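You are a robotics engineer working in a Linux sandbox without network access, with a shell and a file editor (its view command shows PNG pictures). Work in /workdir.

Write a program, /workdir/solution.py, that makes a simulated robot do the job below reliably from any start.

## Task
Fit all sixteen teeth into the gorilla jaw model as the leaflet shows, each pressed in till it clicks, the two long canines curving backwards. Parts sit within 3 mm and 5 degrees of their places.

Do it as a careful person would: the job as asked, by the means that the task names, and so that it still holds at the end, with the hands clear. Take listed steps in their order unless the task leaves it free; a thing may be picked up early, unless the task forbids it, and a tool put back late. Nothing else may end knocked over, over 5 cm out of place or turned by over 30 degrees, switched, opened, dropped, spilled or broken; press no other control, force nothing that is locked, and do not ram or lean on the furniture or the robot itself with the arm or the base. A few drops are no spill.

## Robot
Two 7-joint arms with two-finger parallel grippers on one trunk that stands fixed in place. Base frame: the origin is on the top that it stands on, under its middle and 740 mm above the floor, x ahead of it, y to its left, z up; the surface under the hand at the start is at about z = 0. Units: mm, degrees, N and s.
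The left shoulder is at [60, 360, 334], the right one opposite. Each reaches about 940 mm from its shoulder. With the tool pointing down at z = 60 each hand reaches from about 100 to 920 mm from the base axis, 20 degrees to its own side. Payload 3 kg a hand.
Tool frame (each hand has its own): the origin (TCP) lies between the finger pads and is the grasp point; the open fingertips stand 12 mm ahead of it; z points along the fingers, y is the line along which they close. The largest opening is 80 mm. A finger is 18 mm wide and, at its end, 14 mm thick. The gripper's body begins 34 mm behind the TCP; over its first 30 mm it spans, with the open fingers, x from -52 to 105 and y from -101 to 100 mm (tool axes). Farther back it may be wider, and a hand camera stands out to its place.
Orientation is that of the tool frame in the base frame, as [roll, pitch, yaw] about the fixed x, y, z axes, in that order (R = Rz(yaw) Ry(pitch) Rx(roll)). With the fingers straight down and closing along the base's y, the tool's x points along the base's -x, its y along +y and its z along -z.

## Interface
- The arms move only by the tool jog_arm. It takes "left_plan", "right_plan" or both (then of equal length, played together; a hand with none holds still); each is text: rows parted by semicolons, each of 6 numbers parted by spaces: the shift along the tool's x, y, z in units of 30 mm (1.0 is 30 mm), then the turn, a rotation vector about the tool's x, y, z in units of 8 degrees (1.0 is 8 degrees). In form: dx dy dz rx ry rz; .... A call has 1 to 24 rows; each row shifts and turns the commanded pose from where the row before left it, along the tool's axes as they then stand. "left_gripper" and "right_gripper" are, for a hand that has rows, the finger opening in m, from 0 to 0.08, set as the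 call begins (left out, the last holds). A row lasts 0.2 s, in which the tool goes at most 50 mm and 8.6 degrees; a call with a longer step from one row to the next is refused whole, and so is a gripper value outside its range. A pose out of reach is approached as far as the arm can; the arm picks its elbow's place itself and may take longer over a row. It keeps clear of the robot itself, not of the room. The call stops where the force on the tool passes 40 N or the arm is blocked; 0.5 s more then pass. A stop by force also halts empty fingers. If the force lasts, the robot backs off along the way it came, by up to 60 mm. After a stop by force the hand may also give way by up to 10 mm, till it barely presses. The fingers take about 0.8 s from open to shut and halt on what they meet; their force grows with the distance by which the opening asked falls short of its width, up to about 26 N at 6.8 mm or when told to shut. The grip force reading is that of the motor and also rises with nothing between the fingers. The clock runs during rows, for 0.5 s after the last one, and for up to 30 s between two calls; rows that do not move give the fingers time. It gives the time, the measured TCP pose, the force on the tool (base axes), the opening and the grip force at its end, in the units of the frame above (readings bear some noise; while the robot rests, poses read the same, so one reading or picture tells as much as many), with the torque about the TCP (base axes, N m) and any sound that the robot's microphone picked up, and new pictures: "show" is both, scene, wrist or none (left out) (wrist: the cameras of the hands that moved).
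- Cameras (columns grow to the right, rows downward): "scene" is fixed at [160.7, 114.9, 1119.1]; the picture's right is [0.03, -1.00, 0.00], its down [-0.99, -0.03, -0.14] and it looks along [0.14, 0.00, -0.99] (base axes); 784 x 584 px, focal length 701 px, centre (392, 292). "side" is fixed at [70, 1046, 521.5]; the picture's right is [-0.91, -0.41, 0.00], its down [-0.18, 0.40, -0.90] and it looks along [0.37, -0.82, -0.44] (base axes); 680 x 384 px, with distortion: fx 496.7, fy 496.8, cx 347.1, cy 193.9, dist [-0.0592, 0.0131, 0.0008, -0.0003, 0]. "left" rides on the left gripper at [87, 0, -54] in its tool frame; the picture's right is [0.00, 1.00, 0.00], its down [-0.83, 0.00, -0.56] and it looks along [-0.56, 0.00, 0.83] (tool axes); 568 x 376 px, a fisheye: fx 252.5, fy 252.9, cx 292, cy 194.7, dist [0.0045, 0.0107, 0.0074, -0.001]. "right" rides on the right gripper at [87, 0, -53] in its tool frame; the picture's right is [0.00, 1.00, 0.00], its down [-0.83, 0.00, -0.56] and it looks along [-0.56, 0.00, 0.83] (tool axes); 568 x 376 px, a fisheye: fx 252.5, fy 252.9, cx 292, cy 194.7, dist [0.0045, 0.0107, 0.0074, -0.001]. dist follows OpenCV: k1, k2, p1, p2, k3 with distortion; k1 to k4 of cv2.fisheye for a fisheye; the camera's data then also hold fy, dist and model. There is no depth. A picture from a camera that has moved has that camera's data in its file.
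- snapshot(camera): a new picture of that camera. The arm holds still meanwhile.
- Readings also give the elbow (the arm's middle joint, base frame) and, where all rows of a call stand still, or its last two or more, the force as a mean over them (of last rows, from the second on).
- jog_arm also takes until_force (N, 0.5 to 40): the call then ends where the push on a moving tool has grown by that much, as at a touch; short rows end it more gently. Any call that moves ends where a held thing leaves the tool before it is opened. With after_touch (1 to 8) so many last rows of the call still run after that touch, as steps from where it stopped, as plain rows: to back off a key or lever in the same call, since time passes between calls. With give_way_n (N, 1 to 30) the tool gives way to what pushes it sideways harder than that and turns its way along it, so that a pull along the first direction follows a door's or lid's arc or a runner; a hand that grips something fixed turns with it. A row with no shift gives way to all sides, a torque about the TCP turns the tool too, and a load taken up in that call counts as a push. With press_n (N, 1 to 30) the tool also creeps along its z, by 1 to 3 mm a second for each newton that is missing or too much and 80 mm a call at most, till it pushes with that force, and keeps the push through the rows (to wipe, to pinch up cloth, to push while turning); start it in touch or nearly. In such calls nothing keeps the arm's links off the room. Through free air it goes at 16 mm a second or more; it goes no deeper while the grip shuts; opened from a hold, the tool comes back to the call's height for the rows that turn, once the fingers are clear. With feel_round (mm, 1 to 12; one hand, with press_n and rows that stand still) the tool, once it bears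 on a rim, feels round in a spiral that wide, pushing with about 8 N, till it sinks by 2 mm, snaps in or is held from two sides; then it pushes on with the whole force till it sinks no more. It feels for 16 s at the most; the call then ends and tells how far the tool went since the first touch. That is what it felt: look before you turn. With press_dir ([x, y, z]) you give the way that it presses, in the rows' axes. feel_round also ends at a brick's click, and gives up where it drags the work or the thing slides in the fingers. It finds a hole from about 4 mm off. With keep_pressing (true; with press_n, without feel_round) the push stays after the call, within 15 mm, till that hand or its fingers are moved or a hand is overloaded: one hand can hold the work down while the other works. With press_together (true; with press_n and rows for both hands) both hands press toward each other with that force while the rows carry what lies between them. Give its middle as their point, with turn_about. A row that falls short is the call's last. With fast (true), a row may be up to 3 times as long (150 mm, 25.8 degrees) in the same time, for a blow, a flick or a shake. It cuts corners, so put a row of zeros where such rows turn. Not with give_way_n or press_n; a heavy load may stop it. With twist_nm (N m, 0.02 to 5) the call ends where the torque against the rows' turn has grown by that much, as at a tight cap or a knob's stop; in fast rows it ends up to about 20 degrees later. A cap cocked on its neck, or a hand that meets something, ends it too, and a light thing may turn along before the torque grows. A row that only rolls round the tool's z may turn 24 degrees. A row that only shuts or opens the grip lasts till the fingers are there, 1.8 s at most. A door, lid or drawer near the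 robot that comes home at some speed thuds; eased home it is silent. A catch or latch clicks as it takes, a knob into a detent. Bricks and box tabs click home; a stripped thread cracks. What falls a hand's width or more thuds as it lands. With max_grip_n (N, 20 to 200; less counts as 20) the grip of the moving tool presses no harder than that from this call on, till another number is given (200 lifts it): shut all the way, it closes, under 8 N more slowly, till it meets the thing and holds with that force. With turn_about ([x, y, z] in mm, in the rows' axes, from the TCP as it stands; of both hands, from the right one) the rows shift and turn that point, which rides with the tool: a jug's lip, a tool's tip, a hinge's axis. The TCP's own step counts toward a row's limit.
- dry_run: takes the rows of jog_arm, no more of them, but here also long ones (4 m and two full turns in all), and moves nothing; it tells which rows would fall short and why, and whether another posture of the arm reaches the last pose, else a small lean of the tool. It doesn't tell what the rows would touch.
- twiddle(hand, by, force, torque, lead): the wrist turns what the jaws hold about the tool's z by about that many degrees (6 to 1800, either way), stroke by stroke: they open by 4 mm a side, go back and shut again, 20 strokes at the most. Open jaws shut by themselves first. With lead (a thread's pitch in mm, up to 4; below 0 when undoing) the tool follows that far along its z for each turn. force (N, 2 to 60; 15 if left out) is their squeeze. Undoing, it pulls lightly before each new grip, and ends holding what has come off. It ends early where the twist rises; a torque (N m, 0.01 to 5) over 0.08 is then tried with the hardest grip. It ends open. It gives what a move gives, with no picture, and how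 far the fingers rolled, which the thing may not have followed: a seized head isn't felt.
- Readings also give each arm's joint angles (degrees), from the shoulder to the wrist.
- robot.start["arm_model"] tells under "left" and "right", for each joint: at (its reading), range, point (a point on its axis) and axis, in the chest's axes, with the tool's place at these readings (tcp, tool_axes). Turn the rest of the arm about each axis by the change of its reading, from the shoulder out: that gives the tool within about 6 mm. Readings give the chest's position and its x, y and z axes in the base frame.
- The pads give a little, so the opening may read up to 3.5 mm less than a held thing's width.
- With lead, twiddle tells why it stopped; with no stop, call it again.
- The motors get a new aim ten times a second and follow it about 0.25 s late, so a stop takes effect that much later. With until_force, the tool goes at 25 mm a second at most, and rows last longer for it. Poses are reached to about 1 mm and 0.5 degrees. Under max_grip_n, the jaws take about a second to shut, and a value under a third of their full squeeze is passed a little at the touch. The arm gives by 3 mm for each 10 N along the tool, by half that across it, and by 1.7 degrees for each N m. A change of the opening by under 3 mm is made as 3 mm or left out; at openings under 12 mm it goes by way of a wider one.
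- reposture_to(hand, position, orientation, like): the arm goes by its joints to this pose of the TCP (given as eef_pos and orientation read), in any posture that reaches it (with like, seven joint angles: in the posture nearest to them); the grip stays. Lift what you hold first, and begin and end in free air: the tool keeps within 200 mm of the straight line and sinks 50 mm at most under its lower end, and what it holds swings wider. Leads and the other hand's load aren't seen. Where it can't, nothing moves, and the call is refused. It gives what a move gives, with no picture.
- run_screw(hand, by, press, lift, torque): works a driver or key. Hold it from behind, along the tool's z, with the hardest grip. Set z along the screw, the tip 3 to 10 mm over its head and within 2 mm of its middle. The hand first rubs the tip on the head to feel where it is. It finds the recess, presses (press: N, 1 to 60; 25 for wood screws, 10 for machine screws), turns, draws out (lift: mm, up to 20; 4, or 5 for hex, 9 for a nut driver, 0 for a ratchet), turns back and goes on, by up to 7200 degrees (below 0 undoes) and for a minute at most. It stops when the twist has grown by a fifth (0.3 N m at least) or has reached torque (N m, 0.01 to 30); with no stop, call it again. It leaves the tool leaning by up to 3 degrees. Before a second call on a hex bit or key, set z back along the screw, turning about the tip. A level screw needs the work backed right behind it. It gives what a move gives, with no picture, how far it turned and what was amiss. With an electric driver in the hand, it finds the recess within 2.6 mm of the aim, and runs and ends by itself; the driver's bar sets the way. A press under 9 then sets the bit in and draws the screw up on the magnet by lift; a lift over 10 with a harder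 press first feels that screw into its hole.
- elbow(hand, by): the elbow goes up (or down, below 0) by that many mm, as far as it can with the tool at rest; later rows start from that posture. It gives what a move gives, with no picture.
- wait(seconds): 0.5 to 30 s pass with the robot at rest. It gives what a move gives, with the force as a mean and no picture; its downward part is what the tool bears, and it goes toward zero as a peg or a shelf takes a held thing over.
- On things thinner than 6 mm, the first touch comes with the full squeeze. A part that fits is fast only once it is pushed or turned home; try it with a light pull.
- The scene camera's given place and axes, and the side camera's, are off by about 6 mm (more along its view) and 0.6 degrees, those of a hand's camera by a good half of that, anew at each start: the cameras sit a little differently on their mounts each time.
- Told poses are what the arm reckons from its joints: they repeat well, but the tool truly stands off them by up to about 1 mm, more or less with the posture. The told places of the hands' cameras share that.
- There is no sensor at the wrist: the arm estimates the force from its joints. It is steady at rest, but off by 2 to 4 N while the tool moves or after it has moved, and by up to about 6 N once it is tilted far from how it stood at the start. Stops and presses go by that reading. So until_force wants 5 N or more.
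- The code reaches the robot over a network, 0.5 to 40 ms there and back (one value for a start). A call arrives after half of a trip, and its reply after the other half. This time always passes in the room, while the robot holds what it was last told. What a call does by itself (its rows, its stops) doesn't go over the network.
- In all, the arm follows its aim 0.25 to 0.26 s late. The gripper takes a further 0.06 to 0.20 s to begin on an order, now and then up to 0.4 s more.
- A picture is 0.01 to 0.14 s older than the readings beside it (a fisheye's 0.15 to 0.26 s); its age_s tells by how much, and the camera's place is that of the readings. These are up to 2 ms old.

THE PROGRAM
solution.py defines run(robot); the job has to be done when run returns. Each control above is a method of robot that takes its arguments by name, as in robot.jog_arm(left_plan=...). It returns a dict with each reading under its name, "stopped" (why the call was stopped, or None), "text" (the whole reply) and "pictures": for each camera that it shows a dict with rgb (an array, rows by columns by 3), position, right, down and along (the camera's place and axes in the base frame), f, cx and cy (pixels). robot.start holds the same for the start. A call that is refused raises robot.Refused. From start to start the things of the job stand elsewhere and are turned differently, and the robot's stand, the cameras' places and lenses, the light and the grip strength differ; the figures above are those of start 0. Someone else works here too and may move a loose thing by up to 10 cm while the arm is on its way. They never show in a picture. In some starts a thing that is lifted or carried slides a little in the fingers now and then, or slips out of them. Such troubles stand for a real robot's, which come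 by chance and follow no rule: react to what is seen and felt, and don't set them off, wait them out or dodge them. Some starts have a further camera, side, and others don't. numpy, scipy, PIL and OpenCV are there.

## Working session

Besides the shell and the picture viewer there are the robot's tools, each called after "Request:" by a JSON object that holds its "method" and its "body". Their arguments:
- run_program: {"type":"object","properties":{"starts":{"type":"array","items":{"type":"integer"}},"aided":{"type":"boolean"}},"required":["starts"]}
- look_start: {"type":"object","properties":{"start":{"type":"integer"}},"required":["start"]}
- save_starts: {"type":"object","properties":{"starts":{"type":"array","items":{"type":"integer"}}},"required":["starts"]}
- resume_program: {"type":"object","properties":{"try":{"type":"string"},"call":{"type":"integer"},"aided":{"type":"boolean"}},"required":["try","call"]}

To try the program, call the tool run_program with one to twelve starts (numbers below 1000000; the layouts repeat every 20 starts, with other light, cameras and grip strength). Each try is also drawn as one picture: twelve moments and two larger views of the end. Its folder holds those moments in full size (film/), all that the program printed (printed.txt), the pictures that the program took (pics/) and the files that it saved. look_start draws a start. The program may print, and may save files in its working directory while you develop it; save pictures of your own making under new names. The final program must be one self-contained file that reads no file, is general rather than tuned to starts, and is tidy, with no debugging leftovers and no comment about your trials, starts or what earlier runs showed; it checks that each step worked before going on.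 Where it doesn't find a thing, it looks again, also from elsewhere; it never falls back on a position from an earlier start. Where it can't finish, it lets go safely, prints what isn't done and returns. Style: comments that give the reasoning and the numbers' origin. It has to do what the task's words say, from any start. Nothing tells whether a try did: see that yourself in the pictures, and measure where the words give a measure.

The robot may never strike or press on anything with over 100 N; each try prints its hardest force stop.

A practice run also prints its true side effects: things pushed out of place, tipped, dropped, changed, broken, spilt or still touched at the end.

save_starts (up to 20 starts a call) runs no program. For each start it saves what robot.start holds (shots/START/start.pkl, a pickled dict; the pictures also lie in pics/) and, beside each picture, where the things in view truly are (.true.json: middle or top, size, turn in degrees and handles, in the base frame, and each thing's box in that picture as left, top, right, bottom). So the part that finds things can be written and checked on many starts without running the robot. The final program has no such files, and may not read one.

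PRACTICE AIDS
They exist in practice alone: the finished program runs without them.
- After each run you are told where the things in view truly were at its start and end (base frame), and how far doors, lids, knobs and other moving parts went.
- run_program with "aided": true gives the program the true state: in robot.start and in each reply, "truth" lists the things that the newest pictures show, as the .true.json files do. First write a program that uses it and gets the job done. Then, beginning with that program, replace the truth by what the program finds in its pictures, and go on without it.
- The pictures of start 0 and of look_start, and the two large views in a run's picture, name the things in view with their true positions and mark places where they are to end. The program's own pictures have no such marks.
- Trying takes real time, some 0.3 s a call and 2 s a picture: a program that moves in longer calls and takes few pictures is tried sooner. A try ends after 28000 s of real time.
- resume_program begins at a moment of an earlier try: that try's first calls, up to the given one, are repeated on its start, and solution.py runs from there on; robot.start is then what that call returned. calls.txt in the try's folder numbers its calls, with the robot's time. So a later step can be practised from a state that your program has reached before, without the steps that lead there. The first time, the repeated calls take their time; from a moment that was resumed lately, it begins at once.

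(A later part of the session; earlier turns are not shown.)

```bash
cd /workdir; cat > dev/lg.py <<'E'
import sys,re
# compact digest: one line per move
run=sys.argv[1]; lo=int(sys.argv[2]) if len(sys.argv)>2 else 0; hi=int(sys.argv[3]) if len(sys.argv)>3 else 999
blocks=[]; 
for l in open(f'/workdir/runs/{run}/log.txt'):
    if l.startswith('=='): blocks.append([l])
    elif blocks: blocks[-1].append(l)
last=None;n=0
for i,b in enumerate(blocks):
    m=re.match(r'== (\w+) (\w)\w+ mid=\[\s*(\S+)\s+(\S+)\s+(\S+?)\s*\] tilt=(\d+) head=(\S+)',b[0]); T=''.join(b)
    pics=re.findall(r'pic (\d+) (\w)',T); sb=re.findall(r'SETBACK \w+ (.*)',T)
    s=f"{m[1]} {m[2]} ({float(m[3]):.0f},{float(m[4]):.0f},{float(m[5]):.0f}) t{m[6]} h{m[7]}"+(' !! '+'; '.join(x[:60] for x in sb[:2]) if sb else '')
    if s==last: n+=1; continue
    if n and lo<=i<=hi: print('    x',n+1)
    n=0; last=s
    if lo<=i<=hi: print(i,s,('pics %s-%s%s'%(pics[0][0],pics[-1][0],pics[0][1])) if pics else '')
E
python dev/lg.py 009_start0 6 110 | head -70; grep -v '\] pic' runs/009_start0/log.txt | grep -A22 '^== shift molar mid=\[ 338.6' | cut -c1-190
```

```text
6 shift m (339,-185,14) t64 h45 pics 29-29l
7 shift m (303,423,15) t69 h-84 !! the right arm can't go there: it found no way there; nothing pics 30-48r
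8 shift m (231,-58,13) t73 h41 pics 49-49l
9 shift m (200,-60,13) t73 h41 pics 50-50l
10 drag m (319,337,13) t75 h-114 !! the right arm can't go there: it found no way there; nothing 
    x 50
60 stand_up p (510,-204,10) t78 h-147 pics 51-52l
61 fit p (420,354,35) t0 h0 pics 53-54r
62 stand_up p (514,269,11) t79 h46 pics 55-56l
63 fit p (420,354,34) t0 h0 pics 57-62r
64 stand_up p (282,-146,10) t80 h34 pics 63-64l
65 fit p (420,354,34) t0 h0 pics 65-66r
66 drag p (475,388,11) t78 h-86 !! the left arm didn't get there: None pics 67-68l
67 shift p (476,394,10) t78 h-87 !! from close by, there is no room to take the premolar pics 69-69l
68 drag p (476,394,10) t78 h-87 !! the left arm didn't get there: None pics 70-71l
69 stand_up p (489,413,12) t78 h-50 !! the premolar doesn't show in the hand pics 72-74l
70 stand_up p (260,-149,12) t79 h-179 pics 75-76r
71 fit p (438,-194,34) t0 h0 pics 77-78r
72 shift i (321,-29,7) t88 h-51 pics 79-79l
73 stand_up i (260,-150,7) t88 h-21 !! the incisor doesn't show in the hand pics 80-82l
74 stand_up i (560,-136,8) t86 h-89 !! the incisor doesn't show in the hand pics 83-85r
75 stand_up i (565,-120,8) t86 h1 pics 86-87r
76 fit i (381,-149,34) t0 h0 !! the incisor doesn't show in the hand pics 88-114r
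77 shift i (467,367,8) t85 h178 pics 115-115l
78 stand_up i (560,480,8) t85 h88 !! the incisor doesn't show in the hand pics 116-118l
79 stand_up i (558,-140,8) t86 h-91 !! the incisor isn't where it was pics 119-119r
80 shift i (532,377,8) t95 h1 pics 120-120l
81 stand_up i (560,480,8) t95 h91 pics 121-122l
82 fit i (409,305,34) t0 h0 !! the incisor doesn't show in the hand pics 123-150r
83 stand_up i (506,196,9) t91 h103 !! the incisor isn't where it was pics 151-151l
84 stand_up i (610,-156,8) t86 h-110 !! the incisor doesn't show in the hand pics 152-156r
85 stand_up i (561,-119,8) t86 h0 !! the incisor doesn't show in the hand pics 157-161l
86 stand_up i (252,-149,8) t86 h178 !! the incisor doesn't show in the hand pics 162-166r
87 stand_up i (568,-120,8) t86 h-2 !! the incisor doesn't show in the hand pics 167-171l
88 stand_up i (252,-150,8) t88 h180 !! the incisor doesn't show in the hand pics 172-176r
89 stand_up i (565,-119,8) t86 h-0 !! the incisor doesn't show in the hand pics 177-181l
90 stand_up i (256,-149,8) t86 h-179 !! the incisor doesn't show in the hand pics 182-186r
91 stand_up i (570,-119,8) t86 h0 !! the incisor doesn't show in the hand pics 187-191l
92 stand_up i (255,-150,8) t86 h-180 !! the incisor doesn't show in the hand pics 192-196r
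93 stand_up i (570,-118,8) t87 h-1 !! the incisor's root didn't enter the rack pics 197-201l
94 stand_up i (254,-150,8) t87 h180 !! the incisor doesn't show in the hand pics 202-206r
95 stand_up i (566,-118,8) t86 h1 !! the incisor's root didn't enter the rack pics 207-211l
96 stand_up i (255,-150,8) t88 h-180 !! the incisor doesn't show in the hand pics 212-216r
97 stand_up i (566,-118,8) t86 h1 !! the incisor's root didn't enter the rack pics 217-221l
98 stand_up i (257,-150,8) t87 h-179 !! the incisor doesn't show in the hand pics 222-226r
99 stand_up i (566,-118,8) t87 h-1 !! the incisor's root didn't enter the rack pics 227-231l
100 stand_up i (255,-150,8) t88 h180 !! the incisor doesn't show in the hand pics 232-236r
101 stand_up i (568,-119,8) t86 h-1 !! the incisor's root didn't enter the rack pics 237-241l
102 stand_up i (256,-150,8) t87 h179 !! the incisor doesn't show in the hand pics 242-246r
103 stand_up i (567,-119,8) t86 h0 !! the incisor's root didn't enter the rack pics 247-251l
104 stand_up i (252,-149,8) t88 h179 !! the incisor doesn't show in the hand pics 252-256r
105 stand_up i (566,-119,8) t86 h0 !! the incisor's root didn't enter the rack pics 257-261l
106 stand_up i (252,-149,8) t87 h179 !! the incisor doesn't show in the hand pics 262-266r
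107 stand_up i (566,-119,8) t86 h-1 !! the incisor's root didn't enter the rack pics 267-271l
108 stand_up i (255,-150,8) t87 h-179 !! the incisor doesn't show in the hand pics 272-276r
109 stand_up i (569,-117,8) t86 h2 !! the incisor doesn't show in the hand pics 277-281l
110 stand_up i (253,-149,8) t88 h179 !! the incisor doesn't show in the hand pics 282-286r
== shift molar mid=[ 338.6 -184.6   13.5] tilt=64 head=45 floor=0.0 trust=0.95 fail=0 t=279 cpu=22
  took molar mid=[ 339.  -182.8   13.4] tilt=65 head=45 floor=0.0 trust=1.77 fail=1 left p=[ 339.  -183.7   20. ] lean=0 slack=5.5 w=34.1 cost=2.5 drop=0.0 gap 31.6  | err=[ 0.   1.2 -0.1] t
== shift molar mid=[302.7 422.6  14.8] tilt=69 head=-84 floor=0.0 trust=1.47 fail=0 t=316 cpu=30
  took molar mid=[302.6 424.7  14.9] tilt=69 head=-84 floor=0.0 trust=1.57 fail=1 right p=[302.7 424.6  22.8] lean=30 slack=5.5 w=27.8 cost=2.5 drop=0.0 gap 26.4  | err=[-0.   0.4  0.7] true
!! SETBACK shift the right arm can't go there: it found no way there; nothing moved
   [264] jog_arm right p=[ 593.7 -199.8  210.4] F=[ 1.8 -0.5 -0.6] gap=80.0 heard=thud stop=None
== shift molar mid=[230.7 -58.3  13.4] tilt=73 head=41 floor=0.0 trust=0.83 fail=1 t=419 cpu=47
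  took molar mid=[231.8 -58.6  12.8] tilt=74 head=42 floor=0.0 trust=1.31 fail=2 left p=[232.  -58.7  20. ] lean=0 slack=5.5 w=30.4 cost=1.6 drop=0.0 gap 28.8  | err=[1.4 1.5 0.2] true m til
== shift molar mid=[200.  -60.   13.4] tilt=73 head=41 floor=0.0 trust=0.50 fail=2 t=471 cpu=62
  took molar mid=[200.  -62.3  12.6] tilt=66 head=42 floor=0.0 trust=1.76 fail=3 left p=[200.1 -62.4  14. ] lean=0 slack=5.5 w=30.4 cost=2.2 drop=0.0 gap 29.4  | err=[ 1.8  0.9 -0.8] true m 
== drag molar mid=[319.1 337.1  13.4] tilt=75 head=-114 floor=0.0 trust=0.82 fail=0 t=514 cpu=75
   [307] jog_arm left p=[199.6 -59.5 145.4] F=[-0.4 -0.4  0.2] gap=38.4 heard=None stop=None
   [308] reposture_to left p=[482.4 244.8 239.5] F=[-0.4  1.3  0.2] gap=38.4 heard=None stop=None
   [309] reposture_to left p=[379.9 619.8 330.4] F=[-2.  -0.6 -0.7] gap=38.4 heard=None stop=None
   [310] reposture_to right p=[ 600.9 -388.7  316.6] F=[2.  0.1 0.4] gap=80.0 heard=None stop=None
   [311] reposture_to right p=[609.4   0.5 251.9] F=[ 1.7 -0.4  1.4] gap=80.0 heard=None stop=None
!! SETBACK drag the right arm can't go there: it found no way there; nothing moved
== drag molar mid=[319.1 337.1  13.4] tilt=75 head=-114 floor=0.0 trust=0.82 fail=0 t=535 cpu=84
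!! SETBACK drag the right arm can't go there: it found no way there; nothing moved
== drag molar mid=[319.1 337.1  13.4] tilt=75 head=-114 floor=0.0 trust=0.82 fail=0 t=535 cpu=93
!! SETBACK drag the right arm can't go there: it found no way there; nothing moved
== drag molar mid=[319.1 337.1  13.4] tilt=75 head=-114 floor=0.0 trust=0.82 fail=0 t=535 cpu=102
!! SETBACK drag the right arm can't go there: it found no way there; nothing moved
```

```bash
cd /workdir && wc -l src/* && cat src/a_base.py src/b_models.py
```

```text
   82 src/a_base.py
  155 src/b_models.py
  344 src/c_view.py
  151 src/d_fix.py
  210 src/e_arm.py
  141 src/f_world.py
  287 src/g_plan.py
  388 src/h_job.py
 1758 total
"""Fit the sixteen teeth into the gorilla jaw model.

The teeth lie on their sides and have to go in root down, between neighbours
that leave room for the fingers only across the row. So each one is moved twice:

1. A leaning hand takes it by the crown, leans the other way and stands it in a
   hole of one of the two blue racks.
2. An upright hand takes it from there, carries it to its socket and presses
   till it clicks.

A tooth that a leaning hand can't get at is first laid on a free spot. Every
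grip and every insertion is aimed from a fresh picture and checked afterwards;
a tooth that is lost on the way is looked for and begun anew.

Units are mm, degrees and N. A pose is a rotation matrix R and a position p.
"""
import itertools
from dataclasses import dataclass, replace
from functools import partial

import cv2
import numpy as np
from scipy import ndimage
from scipy.spatial import cKDTree
from scipy.spatial.transform import Rotation

# ---------------------------------------------------------------- geometry

UP = np.array([0., 0., 1.])
DOWN = np.diag([-1., 1., -1.])  # fingers down, hand camera on the robot's side


def turn(vector):
    return cv2.Rodrigues(np.radians(np.asarray(vector, float)))[0]


def turn_of(R):
    return Rotation.from_matrix(R).as_rotvec(degrees=True)


def rx(angle):
    return turn([angle, 0, 0])


def ry(angle):
    return turn([0, angle, 0])


def rz(angle):
    return turn([0, 0, angle])


def length(vector):
    return np.linalg.norm(vector, axis=-1)


def unit(vector):
    return vector / length(vector)[..., None]


def bearing(vector):
    return np.degrees(np.arctan2(vector[1], vector[0]))


def angle_between(a, b):
    return np.degrees(np.arccos(np.clip(a @ b, -1, 1)))


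def grid(*axes):
    return np.stack(np.meshgrid(*axes, indexing="ij"), -1).reshape(-1, len(axes)).astype(float)


def box_skin(low, high, step):
    """Points on the top and the four sides of a box."""
    points = grid(*[np.linspace(a, b, int(np.ceil((b - a) / step)) + 1) for a, b in zip(low, high)])
    return points[(points == high).any(1) | (points[:, :2] == low[:2]).any(1)]


class Setback(Exception):
    """A step didn't work out; the tooth in question is looked for and begun anew."""


# ---------------------------------------------------------------- the parts

# All sizes in this section are the parts' own, measured with the hand cameras.

ORDER = ("molar", "premolar", "incisor", "canine")  # the leaflet's steps 2 to 5


def ring(z, half_x, half_y, y=0., x=0., power=2., count=24):
    """A level cross-section; a higher power makes it more square."""
    angle = np.arange(count) * 2 * np.pi / count
    c, s = np.cos(angle), np.sin(angle)
    radius = (abs(c) ** power + abs(s) ** power) ** (-1 / power)
    return np.c_[x + half_x * radius * c, y + half_y * radius * s, np.full(count, z)]


class Shape:
    """A kind of tooth as convex pieces; origin at the neck, z up the crown.

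    root, crown and cusp are rows of z, half x, half y and offset y, x. The root's
    last span has the kind's colour. rests are the (tilt, roll) in which it comes
    to lie, socket the half size of its socket, waist the z where the crown is
    widest and so where the pads belong.
    """

    def __init__(self, tip, root, crown, power, rests, socket, waist, cusp=(), bent=False):
        self.tip, self.rests, self.socket, self.waist = tip, rests, np.array(socket), waist
        self.half = np.max([row[1:3] for row in crown], 0)
        self.depth = -root[-1][0]
        root = [ring(*row, power=5.2) for row in root]
        crown = [ring(*row, power=power) for row in crown]
        pieces = [(tip, root[2:]), ("root", root[:3]), ("under", crown[:1])]
        if bent:
            pieces += [("ivory", crown[:4])] + [("ivory", crown[i:i + 2]) for i in range(3, len(crown) - 1)]
        else:
            pieces.append(("ivory", crown))
        if cusp:
            one = np.vstack([ring(*row, count=12) for row in cusp])
            pieces += [("ivory", [one * (sx, sy, 1)]) for sx in (-1, 1) for sy in ((-1, 1) if cusp[0][3] else (1,))]
        self.colours = [colour for colour, _ in pieces]
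        self.vertices = np.vstack([np.vstack(rings) for _, rings in pieces])
        self.starts = np.cumsum([0] + [len(np.vstack(rings)) for _, rings in pieces])
        # Half a turn about z changes nothing, save on the bent canine.
        self.flips = (0,) if bent else (0, 180)
        # The skin at about 3 mm, for keeping clear of it.
        rings = np.array(root[::-1] + crown)
        skin = np.vstack([self.vertices, ((rings[1:] + rings[:-1]) / 2).reshape(-1, 3)])
        self.skin = skin[np.unique(np.round(skin / 3), axis=0, return_index=True)[1]]


SHAPES = {
    "molar": Shape(
        "yellow", [(0, 8, 10.5), (-6.9, 8, 10.5), (-12, 6.4, 8.2), (-16.5, 4.4, 5.5)],
        [(0, 11.8, 13.1), (3, 13, 14.4), (9, 13, 14.5), (13, 12.3, 13.5)], 3.4,
        [(69.5, 0), (65.5, 90), (73, 45), (73, 135), (180, 0)], (8.3, 10.8), 6.5,
        cusp=[(10, 6.1, 6.7, 6.9, 6.4), (14, 5.4, 6.1, 6.9, 6.4), (16.4, 3, 2.7, 6.9, 6.4), (17.2, .6, .6, 6.9, 6.4)]),
    "premolar": Shape(
        "green", [(0, 7.5, 5.4), (-7, 7.5, 5.4), (-12, 5.8, 4.3), (-16.8, 3.8, 2.9)],
        [(0, 10.3, 9.5), (3, 11.4, 10.1), (9, 11.5, 10.3), (13.5, 11, 8.9)], 3.7,
        [(78, 0), (80, 90)], (7.8, 5.8), 6.5,
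        cusp=[(11, 5.7, 9.8, 0, 5.9), (16, 4, 5.8, 0, 5.9), (18.5, 1.8, 2.3, 0, 5.9), (19.5, .4, .4, 0, 5.9)]),
    "incisor": Shape(
        "blue", [(0, 4.5, 5.4), (-6.8, 4.5, 5.4), (-12, 3.5, 4.2), (-16.9, 2.4, 2.8)],
        [(0, 7.2, 7.9), (3, 7.5, 8.5), (8.9, 7.9, 8.4), (11, 8, 7.4), (19, 8.1, 3.3), (22.4, 7.7, 1.2)], 3.3,
        [(94, 0), (86, 90)], (4.8, 5.8), 6),
    "canine": Shape(
        "red", [(0, 7.2, 8.9), (-7, 7.2, 8.9), (-16, 5.8, 6.9), (-20.8, 3.6, 4.7)],
        [(0, 11.4, 12.3), (4, 12, 13), (10.8, 11.7, 12.8, .1), (15, 10.3, 11.8, .5), (22, 8.2, 9.9, 1.8),
         (29, 6.5, 7.7, 4), (36, 4.2, 5, 7.1), (41, 1.9, 2.4, 9.8), (42.9, .7, .5, 10.7)], 3.0,
        [(96, 90), (96, 270), (105, 0)], (7.8, 9.3), 6.5, bent=True),
}


@dataclass(eq=False)
class Tooth:
    kind: str
    R: np.ndarray
    p: np.ndarray
    floor: float = 0.   # height of what it lies on
    trust: float = 0.   # how good the picture was that gave this pose; about 1 from 25 cm
    failures: int = 0

    @property
    def shape(self):
        return SHAPES[self.kind]

    @property
    def middle(self):
        return self.p + self.shape.waist * self.R[:, 2]

    @property
    def tilt(self):
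        return angle_between(self.R[:, 2], UP)

    def skin(self):
        return self.shape.skin @ self.R.T + self.p

    def moved(self, R, p):
        return replace(self, R=R @ self.R, p=R @ self.p + p)

    def turned(self, R, about):
        return self.moved(R, about - R @ about)


@dataclass(eq=False)
class Hole:
    """A socket or a rack hole: its place on the top, and the turn of a tooth in it."""
    kind: str
    x: float
    y: float
    yaw: float = 0.


@dataclass(eq=False)
class Fixture:
    """The jaw or a rack: something with holes that stands flat on the table."""
    yaw: float
    p: np.ndarray
    holes: list

    def place(self, points):
        return np.asarray(points, float) @ rz(self.yaw).T + self.p

    def local(self, points):
        return (points - self.p) @ rz(self.yaw)

    def covers(self, point, margin=0.):
        return (abs(self.local(point)[..., :2]) < self.HALF + margin).all(-1)

    def seated(self, hole, flip=0):
        """The tooth as it stands when it is all the way in."""
        return Tooth(hole.kind, rz(self.yaw + hole.yaw + flip), self.place([hole.x, hole.y, self.SEAT]))


class Rack(Fixture):
    HALF, TOP, SEAT = np.array([99, 51]), 27.7, 28.
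    PLAY = .65  # its holes are this much wider than the sockets, each side
    PLACES = grid([-75, -25, 25, 75], [-26, 26])
    BLOCKS = np.array([[[-99, -51, 0], [99, 51, TOP]]])


class Jaw(Fixture):
    """Origin under the middle of the black plate, y towards the rami (backwards)."""
    HALF, PLATE, TOP, SEAT = np.array([95, 130]), 10., 49.5, 51.6
    PLAY = 0.
    BLOCKS = np.array([[[-95, -130, 0], [95, 130, PLATE]],
                       [[-66, -101, 22], [-34, 76, TOP]], [[34, -101, 22], [66, 76, TOP]],  # gums
                       [[-42, -113, 22], [42, -84, TOP]],
                       [[-65, 72, PLATE], [-46, 127, 94]], [[46, 72, PLATE], [65, 127, 94]]])  # rami
    # Back to front, and the incisors from one end: then one side of each socket is still free.
    SOCKETS = ([Hole("molar", x, y) for y in (52, 21.5, -9.1) for x in (-50, 50)]
               + [Hole("premolar", x, y) for y in (-35.6, -58.1) for x in (-50, 50)]
               + [Hole("incisor", x, y) for x, y in ((-27, -97.2), (-9, -99.2), (9, -99.2), (27, -97.2))]
               + [Hole("canine", x, -84.1) for x in (-50, 50)])
```

```bash
cd /workdir && cat src/c_view.py src/d_fix.py
```

```text
# ---------------------------------------------------------------- pictures

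# Colours as log(R/G), log(B/G) and log brightness, each less the mat's own: that
# takes out the light and the camera's cast. Mean and spread of each material.
PALETTE = {
    "mat": ((0, 0, -.1), (.03, .035, .3)),
    "rack": ((-.13, .33, -.25), (.07, .06, .3)),
    "gum": ((.65, .14, 0), (.15, .07, .3)),
    "dark": ((.12, .15, -1.1), (.15, .15, .35)),
    "grey": ((.16, .15, .1), (.03, .025, .35)),
    "ivory": ((.18, .07, .25), (.035, .04, .3)),
    "root": ((.28, -.16, .05), (.05, .08, .3)),
    "yellow": ((.33, -.55, -.1), (.06, .2, .3)),
    "green": ((-.22, -.2, -.4), (.12, .08, .3)),
    "blue": ((-.3, .5, -.5), (.1, .1, .3)),
    "red": ((.8, -.02, -.4), (.2, .08, .3)),
}
TIPS = ("yellow", "green", "blue", "red")
LABELS = ("none", "under", "ivory", "root") + TIPS


def classify(rgb):
    """For each material, how likely each pixel is to show it."""
    logs = np.log(cv2.GaussianBlur(rgb, (0, 0), .6) + 8)  # the 8 quiets the grain of dark pixels
    features = np.dstack([logs[..., 0] - logs[..., 1], logs[..., 2] - logs[..., 1], logs.mean(-1)])
    sample = features[::4, ::4].reshape(-1, 3)
    sample = sample[(sample[:, 0] < -.02) & (sample[:, 1] < -.02) & (sample[:, 2] > 3.7)]  # greenish and lit
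    if len(sample) < 100:
        raise Setback("the picture shows next to nothing of the mat")
    mat = np.median(sample, 0)
    for _ in range(3):
        mat = np.median(sample[np.argsort(length(sample[:, :2] - mat[:2]))[:len(sample) // 2]], 0)
    odds = {}
    for name, (mean, spread) in PALETTE.items():
        off = (features - np.float32(mat + mean)) / np.float32(spread)
        odds[name] = (1 + np.einsum("ijk,ijk->ij", off, off) / 5) ** -4 / np.float32(np.prod(spread))  # long-tailed
    total = sum(odds.values())
    return {name: value / total for name, value in odds.items()}


def sample(image, uv):
    uv = uv.astype(np.float32)
    return cv2.remap(image, uv[..., 0], uv[..., 1], cv2.INTER_LINEAR)


def blocked(eye, points, solids):
    """Which points lie behind or inside the solids, each a pose and boxes in its frame."""
    hit = np.zeros(len(points), bool)
    for R, p, boxes in solids:
        start = (eye - p) @ R
        shares = (boxes[:, :, None] - start) / ((points - eye) @ R + 1e-9)
        enter, leave = shares.min(1).max(-1), shares.max(1).min(-1)
        hit |= ((enter < leave) & (enter < .99) & (leave > 0)).any(0)
    return hit


class View:
    """A picture with its camera. mount is the camera's shift and turn from its told place."""

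    def __init__(self, picture, mount=np.zeros(6)):
        self.rgb = picture["rgb"].astype(np.float32)
        self.told_p = np.array(picture["position"], float)
        self.told_R = Rotation.from_matrix(np.c_[picture["right"], picture["down"], picture["along"]]).as_matrix()
        self.focal = np.array([picture["f"], picture.get("fy", picture["f"])])
        self.centre = np.array([picture["cx"], picture["cy"]])
        self.fisheye = np.r_[picture["dist"][::-1], 1] if picture.get("model") == "fisheye" else None
        self.remount(mount)
        self.shows = shows = classify(self.rgb)
        self.hand = []  # the hand's own solids, where it is in the picture
        # What a pixel says for (above 0) or against each label of a drawn tooth. Another tooth
        # colour counts little against it, for blur mixes them, and so does a rack, which may hide it.
        tips = sum(shows[name] for name in TIPS)
        base = .7 * (shows["ivory"] + shows["root"] + shows["rack"] + shows["grey"]) - 1
        self.evidence = np.dstack([0 * base, 0 * base] + [base + .7 * tips + 1.3 * shows[n] for n in LABELS[2:4]]
                                  + [base - 2 * tips + 6 * shows[n] for n in TIPS])

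    def remount(self, mount):
        self.R, self.p = self.told_R @ turn(mount[3:]), self.told_p + self.told_R @ mount[:3]

    def project(self, points):
        local = (points - self.p) @ self.R
        if self.fisheye is None:
            return local[..., :2] / local[..., 2:] * self.focal + self.centre
        radius = length(local[..., :2]) + 1e-9
        angle = np.arctan2(radius, local[..., 2])
        scale = angle * np.polyval(self.fisheye, angle * angle) / radius
        return local[..., :2] * scale[..., None] * self.focal + self.centre

    def ray(self, uv):
        flat = (uv - self.centre) / self.focal
        radius = length(flat)[..., None] + 1e-9
        angle = np.arctan(radius) if self.fisheye is None else radius
        for _ in range(0 if self.fisheye is None else 6):
            angle = radius / np.polyval(self.fisheye, angle * angle)
        return np.concatenate([flat / radius * np.sin(angle), np.cos(angle)], -1) @ self.R.T

    def on_level(self, uv, z):
        ray = self.ray(uv)
        return self.p + ray * (z - self.p[2]) / np.minimum(ray[..., 2:], -1e-3)

    def sight(self, points):
        """Pixels per mm."""
        return self.focal[0] / length(points - self.p)

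    def frames(self, points, margin=6):
        uv, (height, width) = self.project(points), self.rgb.shape[:2]
        inside = ((uv > margin) & (uv < np.array([width, height]) - margin)).all(-1)
        if self.fisheye is not None:  # the image circle's rim, and the hand's body at the bottom
            inside &= (length(uv - self.centre) < 275 - margin) & (uv[..., 1] < .9 * height - margin)
        return inside

    def plain(self, tooth, solids):
        """The share of a tooth's crown that is in plain view."""
        points = tooth.skin()[tooth.shape.skin[:, 2] > 2][::4]
        return (self.frames(points) & ~blocked(self.p, points, solids + self.hand)).mean()

    def slopes(self, points, normals):
        """How far each point's pixel goes along its normal for a step along x, y and z."""
        return ((self.project(points[:, None] + .01 * np.eye(3)) - self.project(points)[:, None])
                * normals[:, None]).sum(-1) / .01

    def scan(self, image, uv, normals, reach):
        """The image along short lines across an edge, in quarter pixels, with 3 px extra each end."""
        return sample(image, uv[:, None] + np.arange(-4 * reach - 12, 4 * reach + 13)[:, None] / 4 * normals[:, None])


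def peaks(strength, gate):
    """On each scan line, the offset (px) and strength of the best step that the gate lets pass."""
    rows, middle = np.arange(len(strength)), strength.shape[1] // 2
    best = (strength * gate)[:, 12:-12].argmax(1) + 12
    for _ in range(4):  # the gate only picks the step; its place is the strength's own peak
        best = best + np.sign(strength[rows, best + 1] - strength[rows, best - 1]).astype(int) * (
            np.maximum(strength[rows, best + 1], strength[rows, best - 1]) > strength[rows, best])
    before, top, after = (strength[rows, best + i] for i in (-1, 0, 1))
    fine = np.clip((before - after) / np.minimum(2 * (before - 2 * top + after), -1e-6), -1, 1)
    return (best - middle + fine) / 4, np.where(top >= np.maximum(before, after), top * gate[rows, best], 0)


def steps_in(profile):
    """Change per pixel along scan lines."""
    return 4 * ndimage.gaussian_filter1d(profile, 2.5, axis=1, order=1)


def edge_weight(off, reach):
    """Edges are good to about half a pixel; those far off are likely something else's."""
    return 4 / (1 + (off / (.25 * reach)) ** 2)


# ---------------------------------------------------------------- finding teeth

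def draw(shape, uv, eye_z, size):
    """Labels of a tooth whose vertices fall on uv, far pieces first, and each piece's outline."""
    order = (shape.tip, "root", "ivory") if eye_z > 0 else (
        (shape.tip, "ivory", "under", "root") if eye_z > shape.vertices[0, 2] else ("ivory", "under", "root", shape.tip))
    image, hulls = np.zeros(size[::-1], np.uint8), []
    for depth, name in enumerate(order):
        for colour, first, last in zip(shape.colours, shape.starts, shape.starts[1:]):
            if colour == name:
                hull = cv2.convexHull(uv[first:last].astype(np.float32), returnPoints=False)[:, 0] + first
                cv2.fillConvexPoly(image, np.round(uv[hull] * 16).astype(np.int32), LABELS.index(name), shift=4)
                hulls.append((hull, LABELS.index(name), [0] + [LABELS.index(n) for n in order[:depth]]))
    return image, hulls


class Sketch:
    """A tooth as a view would show it, drawn three times as fine as the picture."""

    def __init__(self, view, tooth):
        self.view, self.tooth = view, tooth
        self.points = tooth.shape.vertices @ tooth.R.T + tooth.p
        self.uv = view.project(self.points)
        self.corner = np.floor(self.uv.min(0)) - 4
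        size = (3 * (self.uv.max(0) - self.corner + 4)).astype(int)
        self.image, self.hulls = draw(tooth.shape, 3 * (self.uv - self.corner), (view.p - tooth.p) @ tooth.R[:, 2], size)

    def pixels(self):
        """Rows, columns and labels of the picture's pixels that it covers."""
        rows, columns = np.nonzero(self.image[::3, ::3])
        labels = self.image[3 * rows, 3 * columns]
        rows, columns = rows + int(self.corner[1]), columns + int(self.corner[0])
        keep = (rows >= 0) & (rows < self.view.rgb.shape[0]) & (columns >= 0) & (columns < self.view.rgb.shape[1])
        return rows[keep], columns[keep], labels[keep]

    def support(self, evidence):
        """The evidence for it, summed (in square mm) and as a mean."""
        values = evidence[self.pixels()]
        return values.sum() / self.view.sight(self.tooth.p) ** 2, values.sum() / max(len(values), 1)

    def edges(self, reach, solids):
        """Points on its visible borders, their normals, the way to the picture's edge, and if there is one."""
        def label_at(uv):
            return self.image[tuple(np.round(3 * (uv - self.corner)).astype(int).T[::-1])]

        found = []
        for hull, label, behind in self.hulls:
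            sides = self.uv[np.roll(hull, -1)] - self.uv[hull]
            run = np.cumsum(length(sides))
            marks = np.arange(1, run[-1], 2.5)
            i = np.searchsorted(run, marks)
            share = 1 - (run[i] - marks)[:, None] / length(sides[i])[:, None]
            uv, normals = self.uv[hull[i]] + share * sides[i], unit(sides[i])[:, ::-1] * (1, -1)
            seen = ((label_at(uv - .8 * normals) == label) & np.isin(label_at(uv + .5 * normals), behind)
                    & (label_at(uv + 2 * normals) != label) & (label > 1))
            points = self.points[hull[i]] * (1 - share) + self.points[np.roll(hull, -1)[i]] * share
            found.append((points[seen], normals[seen], np.full(seen.sum(), label)))
        points, normals, labels = map(np.concatenate, zip(*found))
        view = self.view
        seen = view.frames(points, 3) & ~blocked(view.p, points, solids)
        points, normals, labels = points[seen], normals[seen], labels[seen]
        if not len(points):
            return points, normals, np.zeros(0), np.zeros(0, bool)
        uv = view.project(points)
        colour = view.scan(view.rgb, uv, normals, reach)
        grey = colour.mean(-1, keepdims=True)  # hue counts more: shadows change only the grey
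        strength = length(steps_in(np.concatenate([grey, 2.5 * (colour - grey)], -1)))
        own = np.zeros_like(strength)
        for label in set(labels):
            these = labels == label
            own[these] = view.scan(view.shows[LABELS[label]], uv[these], normals[these], reach)
        # A true border has the piece's colour 2 px inside and something else 2 px outside.
        off, strength = peaks(strength, (.3 + np.roll(own, 8, 1)) * (1.3 - np.roll(own, -8, 1)) / 1.69)
        return points, normals, off, strength > 1.5


def fit_tooth(view, guess, spread, solids=(), axes=np.eye(3), reaches=(5, 4, 3, 2, 2)):
    """Move a tooth till its outline lies on the picture's edges.

    spread tells how far it may be from the guess, along and about the axes.
    Returns the tooth and the share of its outline that has an edge within a pixel or 0.6 mm.
    """
    tooth, frame = guess, np.kron(np.eye(2), axes)
    prior = frame @ np.diag(1 / np.square(spread)) @ frame.T
    for reach in reaches:
        points, normals, off, found = Sketch(view, tooth).edges(reach, [*solids, *view.hand])
        slopes = view.slopes(points, normals)
        J = np.hstack([slopes, np.radians(np.cross(points - tooth.middle, slopes))])
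        weight = found * edge_weight(off, reach) / 4  # neighbouring points err alike: four count as one
        back = np.r_[guess.middle - tooth.middle, turn_of(guess.R @ tooth.R.T)]
        change = np.linalg.solve(prior + J.T @ (J * weight[:, None]), prior @ back + J.T @ (weight * off))
        met = (found & (abs(off) < max(1, .6 * view.sight(tooth.p)))).sum() / max(len(off), 15)
        tooth = tooth.turned(turn(change[3:]), tooth.middle).moved(np.eye(3), change[:3])
    return tooth, met


LYING = (8, 8, .8, 5, 5, 20)      # only its place on the floor and its heading are open
STANDING = (1, 1, .4, 3, 3, 3)    # the play of a tooth in its hole
FAINT = .65                       # pixels per mm under which the kinds can't be told apart


class Finder:
    """Finds lying teeth by comparing the picture with drawings of every way that they can lie."""
    CELL, SIDE, SHIFT = 2., 41, 6  # drawings of 41 cells of 2 mm hold a canine; they slide 6 cells each way

    def __init__(self):
        self.poses, self.banks = [], {}
        for kind, shape in SHAPES.items():
            for (tilt, roll), heading in itertools.product(shape.rests, range(0, 360, 15)):
                R = rz(heading) @ rx(tilt) @ rz(roll)
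                p = -shape.waist * R[:, 2] * (1, 1, 0) - (shape.vertices @ R[2]).min() * UP
                self.poses.append(Tooth(kind, R, p))

    def bank(self, slope):
        """The drawings as seen along +y, looking down by slope."""
        if slope not in self.banks:
            axes, images = rx(-90 - slope), []
            for tooth in self.poses:
                uv = (tooth.shape.vertices @ tooth.R.T + tooth.p - tooth.middle) @ axes[:, :2] / self.CELL
                images.append(draw(tooth.shape, uv + self.SIDE // 2, -axes[:, 2] @ tooth.R[:, 2], (self.SIDE,) * 2)[0])
            self.banks[slope] = (np.array(images)[:, None] == np.arange(2, len(LABELS))[:, None, None]).reshape(
                len(images), -1).astype(np.float32)
        return self.banks[slope]

    def guesses(self, view, evidence, pixel, floor):
        """The drawings that best explain the picture round a pixel, as teeth on that floor."""
        ray = view.ray(pixel)
        facing, slope = rz(bearing(ray) - 90), np.degrees(np.arcsin(-ray[2]))
        axes = (facing @ rx(-90 - slope))[:, :2]
        cells = np.arange(-(self.SIDE // 2) - self.SHIFT, self.SIDE // 2 + self.SHIFT + 1) * self.CELL
        plane = view.on_level(pixel, floor + 12) + np.dstack(np.meshgrid(cells, cells)) @ axes.T
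        uv = view.project(plane)
        patch = np.array([sample(np.ascontiguousarray(evidence[..., i]), uv) for i in range(2, len(LABELS))])
        windows = np.lib.stride_tricks.sliding_window_view(patch, (self.SIDE, self.SIDE), (1, 2))
        count = 2 * self.SHIFT + 1
        scores = windows.transpose(1, 2, 0, 3, 4).reshape(count * count, -1) @ self.bank(15 * round(slope / 15)).T
        picked = []
        for i in np.argsort(-scores.max(0)):
            tooth = self.poses[i]
            if len(picked) == 5 or scores[:, i].max() < .6 * scores.max():
                break
            # A few unlike ones: no more than three of a kind, and none that only differs by a step in heading.
            alike = [t for t in picked if t.kind == tooth.kind]
            if len(alike) < 3 and all(length(turn_of(facing @ tooth.R @ t.R.T)) > 32 for t in alike):
                row, column = np.array(divmod(scores[:, i].argmax(), count)) + self.SIDE // 2
                middle = view.on_level(uv[row, column], floor + tooth.middle[2])
                picked.append(replace(tooth.moved(facing, middle - tooth.middle), floor=floor))
        return picked

    def find(self, view, world, known):
        """The loose teeth in a view, save the known ones, and balls for what looks like tooth but fits none."""
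        evidence, solids, teeth, strays = view.evidence.copy(), world.solids(), [], []
        left = cv2.morphologyEx(np.uint8(view.shows["ivory"] > .5), cv2.MORPH_OPEN, np.ones((3, 3))) > 0
        points = view.on_level(np.argwhere(left)[:, ::-1], 0)
        left[left] = (world.on_table(points) & (view.sight(points) > FAINT) & view.frames(points)
                      & ~blocked(view.p, points, view.hand + world.pale_solids()))

        def explain(tooth):
            rows, columns, _ = Sketch(view, tooth).pixels()
            evidence[rows, columns] = np.minimum(evidence[rows, columns], -.2)
            covered = np.zeros(left.shape, np.uint8)
            covered[rows, columns] = 1
            left[cv2.dilate(covered, np.ones((5, 5))) > 0] = False

        for tooth in known:
            explain(tooth)
        for _ in range(30):
            # Begin at the thickest patch of ivory; even an incisor on its side is 10 mm wide.
            depth = cv2.distanceTransform(left.astype(np.uint8), cv2.DIST_L2, 3)
            pixel = np.array(np.unravel_index(depth.argmax(), depth.shape)[::-1])
            floors = world.floors(view, pixel)
            spot = view.on_level(pixel, max(floors) + 12)
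            if depth.max() < 2.5:
                break
            left &= cv2.circle(np.zeros(left.shape, np.uint8), pixel.tolist(), int(depth.max()) + 2, 1, -1) == 0
            if depth.max() > 3 * view.sight(spot):
                options = [(guess, STANDING) for guess in world.standing(view, pixel)] + [
                    (guess, LYING) for floor in floors for guess in self.guesses(view, evidence, pixel, floor)]
                tooth = self.best_fit(view, evidence, options, world, solids)
                if tooth is None:
                    strays.append(np.r_[spot, depth.max() / view.sight(spot) + 4])
                else:
                    teeth.append(tooth)
                    explain(tooth)
        return teeth, strays

    @staticmethod
    def best_fit(view, evidence, options, world, solids):
        best, best_score = None, 0
        for guess, spread in options:
            tooth, met = fit_tooth(view, guess, spread, solids, reaches=(4, 3, 2, 2))
            total, mean = Sketch(view, tooth).support(evidence)
            if mean > .3 and met > .5 and total * met > best_score and world.has_room(tooth):
                best, best_score = tooth, total * met
                tooth.trust = float(view.sight(tooth.p) * met ** 2 * view.plain(tooth, solids) ** 2)
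        return best
# ---------------------------------------------------------------- finding the jaw, the racks and the leaflet

class Leaflet(Fixture):
    """An A3 board. Origin in the middle of its foot; it leans back along x by 30 degrees or a little more."""
    HALF = np.array([0, 215])
    FACE = grid(np.linspace(0, 300, 21), np.linspace(-215, 215, 30)) @ [[.5, 0, .866], [0, 1, 0]]


def inside(xy, low, high, margin=0):
    return ((xy > np.array(low)[:2] - margin) & (xy < np.array(high)[:2] + margin)).all(-1)


def stencils(sort):
    """What to expect from above: rows of height, materials, and weights for points round the origin."""
    def solid(blocks, rim):
        return lambda xy: (2 * np.any([inside(xy, *b) for b in blocks], 0)
                           - 1. * np.any([inside(xy, *b, rim) for b in blocks], 0))

    if sort is Rack:
        top = solid(Rack.BLOCKS, 15)
        return [(Rack.TOP, ["rack"], lambda xy: top(xy) - 4 * (abs(xy[..., None, :] - Rack.PLACES).max(-1) < 6).any(-1))]
    if sort is Jaw:
        gums, sockets = solid(Jaw.BLOCKS[1:4], 12), np.array([(hole.x, hole.y) for hole in Jaw.SOCKETS])
        return [(Jaw.TOP, ["gum", "ivory"], lambda xy: gums(xy) * (abs(xy[..., None, :] - sockets).max(-1) > 10).all(-1)),
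                (Jaw.PLATE, ["dark"], lambda xy: .5 * solid(Jaw.BLOCKS[:1], 15)(xy) * ~inside(xy, (-70, -115), (70, 130)))]
    return [(0, ["grey", "ivory", "dark", "root", "gum"],
             lambda xy: 2 * inside(xy, (0, -212), (80, 212)) - 1. * inside(xy, (-40, -260), (80, 260)))]


def search(view, sort, centre, reach, yaws, cell):
    """Slide a fixture's stencils over the picture: its yaw, place and the share of a perfect match."""
    size = int((length(sort.HALF) + (60 if sort is Leaflet else 15)) / cell)
    near = np.dstack(np.meshgrid(*[np.arange(-size, size + 1) * cell] * 2))
    far = np.dstack(np.meshgrid(*[np.arange(-size - int(r / cell), size + int(r / cell) + 1) * cell + c
                                  for r, c in zip(reach, centre)]))
    layers = []
    for height, names, weights in stencils(sort):
        points = np.dstack([far, np.full(far.shape[:2], height)])
        shown = sample(sum(view.shows[name] for name in names), view.project(points))
        layers.append((np.float32((2 * shown - 1) * view.frames(points)), np.float32(weights(near))))
    perfect, best = sum(abs(stencil).sum() for _, stencil in layers), (-np.inf,)
    for yaw in yaws:
        spin = cv2.getRotationMatrix2D((size, size), -float(yaw), 1)
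        score = sum(cv2.matchTemplate(image, cv2.warpAffine(stencil, spin, stencil.shape), cv2.TM_CCORR)
                    for image, stencil in layers)
        row, column = np.unravel_index(score.argmax(), score.shape)
        best = max(best, (score.max() / perfect, yaw, *far[row + size, column + size]))
    return best[1], np.array([best[2], best[3], 0]), best[0]


def border(x, y, half, z, count, share):
    """Points on the straight middles of a rectangle's sides, and their outward normals."""
    normals = np.repeat([[1., 0, 0], [-1, 0, 0], [0, 1, 0], [0, -1, 0]], count, 0)
    along = np.tile(np.linspace(-share, share, count), 4)[:, None] * abs(normals[:, [1, 0, 2]])
    return (normals + along) * np.r_[half, 0] + (x, y, z), normals


def hole_border(fixture, hole):
    half = SHAPES[hole.kind].socket + fixture.PLAY
    return border(hole.x, hole.y, half[::-1] if hole.yaw else half, fixture.TOP, 3, .5)


def scan_border(view, fixture, points, normals, mix, reach, solids, far_only=False):
    """The visible ones of these border points, their normals in the picture, and the steps across them.

    mix is the blend of red, green and blue that rises outwards there.
    """
    placed, outward = fixture.place(points), normals @ rz(fixture.yaw).T
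    uv = view.project(placed)
    across = unit(view.project(placed + .1 * np.cross(UP, outward)) - uv)[:, ::-1] * (1, -1)
    scale = ((view.project(placed + .1 * outward) - uv) * across).sum(1) / .1
    seen = view.frames(placed) & (abs(scale) > .6) & ~blocked(view.p, placed + UP, solids + view.hand)
    if far_only:  # a near edge borders on its own side wall and hardly shows
        seen &= ((view.p - placed) * outward).sum(1) < 0
    across = (across * np.sign(scale)[:, None])[seen]
    if not seen.any():
        return points[seen], across, np.zeros((0, 8 * reach + 25))
    return points[seen], across, steps_in(view.scan(view.rgb, uv[seen], across, reach) @ np.float32(mix))


def fixture_edges(view, fixture, holes, reach, solids):
    """Points on a fixture's rims, their normals, the way to the picture's edge, and if there is one."""
    rack = isinstance(fixture, Rack)
    found = [scan_border(view, fixture, *border(0, 0, fixture.HALF - .3, fixture.BLOCKS[0, 1, 2], 14, .9),
                         (.5, .5, -1) if rack else (0, 1, 0), reach, solids, far_only=True)]
    if holes:
        rims = map(np.vstack, zip(*[hole_border(fixture, hole) for hole in holes]))
        found.append(scan_border(view, fixture, *rims, (0, .5, .5) if rack else (1, 0, 0), reach, solids))
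    points, normals, strength = map(np.concatenate, zip(*found))
    off, strength = peaks(strength, np.ones_like(strength))
    return fixture.place(points), normals, off, strength > 3


def read_holes(view, rack):
    """Each hole of a rack is made for one kind of tooth, lengthwise or across: tell them by their size."""
    holes, radii = [], np.arange(2, 16, .25)
    starts, outward = border(0, 0, np.zeros(2), Rack.TOP, 1, 0)
    lines = starts[:, None, None] + outward[:, None, None] * radii[:, None] + np.cross(outward, UP)[
        :, None, None] * np.array([-2, 0, 2])[:, None, None]
    for x, y in Rack.PLACES:
        points = rack.place(lines + (x, y, 0)).reshape(12, -1, 3)
        uv = view.project(points)
        if (not view.frames(points).all() or blocked(view.p, points[:, -1], view.hand).any()
                or sample(view.shows["ivory"], uv).mean() > .1):
            continue  # out of the picture, or a tooth stands in it
        rise = steps_in(sample(view.rgb[..., 2], uv).reshape(4, 3, -1).mean(1))
        half = radii[rise.argmax(1)].reshape(2, 2).mean(1) - Rack.PLAY + .5  # the lit rim makes them look smaller
        holes.append(min((Hole(kind, x, y, yaw) for kind in ORDER for yaw in (0, 90)),
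                         key=lambda hole: length(SHAPES[hole.kind].socket - (half[::-1] if hole.yaw else half))))
    return holes


def adjust(views, fixtures, solids, mount=None, loose=20., reaches=(6, 4, 3, 2, 2)):
    """Move fixtures till their rims lie on the pictures' edges; given a mount, refine that too.

    fixtures pairs each with its empty holes; loose is how far they may be off. Returns
    the mount and, for each fixture, how many rim points were looked at and how many met.
    """
    first = np.array([[*f.p, f.yaw] for f, _ in fixtures]).ravel()
    count, calibrate = len(first), mount is not None
    # Unknowns: x, y, z and yaw of each fixture, the mount, and for each view the arm's
    # error of about half a mm. The mount's spread is the stated one; a fixture's height is
    # known, but the arm's idea of it is not.
    spread = np.r_[np.tile([loose, loose, .3 if calibrate else .7, loose / 3], len(fixtures)),
                   np.array([4, 4, 4, .5, .5, .5]) if calibrate else np.full(6, 1e-3),
                   np.tile([.5, .5, .5, .06, .06, .06] if calibrate else np.full(6, 1e-3), len(views))]
    state = np.zeros(len(spread))
    state[2:count:4] = first[2::4]
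    state[count:count + 6] = mount if calibrate else 0
    for reach in reaches:
        H, g, met = np.diag(spread ** -2.), -state / spread ** 2, np.zeros((len(fixtures), 2))
        for (j, view), (i, (fixture, holes)) in itertools.product(enumerate(views), enumerate(fixtures)):
            own = slice(count + 6 * j + 6, count + 6 * j + 12)
            if calibrate:
                view.remount(state[count:count + 6] + state[own])
            points, normals, off, found = fixture_edges(view, fixture, holes, reach, solids())
            slopes, J = view.slopes(points, normals), np.zeros((len(points), len(state)))
            J[:, 4 * i:4 * i + 4] = np.c_[slopes, np.radians(np.cross(points - fixture.p, slopes)[:, 2])]
            J[:, count:count + 6] = J[:, own] = -np.c_[slopes @ view.R,
                                                       np.radians(np.cross(points - view.p, slopes)) @ view.R]
            weight = found * edge_weight(off, reach) / 3  # the three points of a side err alike
            H += J.T @ (J * weight[:, None])
            g += J.T @ (weight * off)
            met[i] += len(off), (found & (abs(off) < 1)).sum()
        change = np.linalg.solve(H, g)
        state += change
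        for (fixture, _), step in zip(fixtures, change[:count].reshape(-1, 4)):
            fixture.p, fixture.yaw = fixture.p + step[:3], fixture.yaw + step[3]
    return state[count:count + 6], met
```

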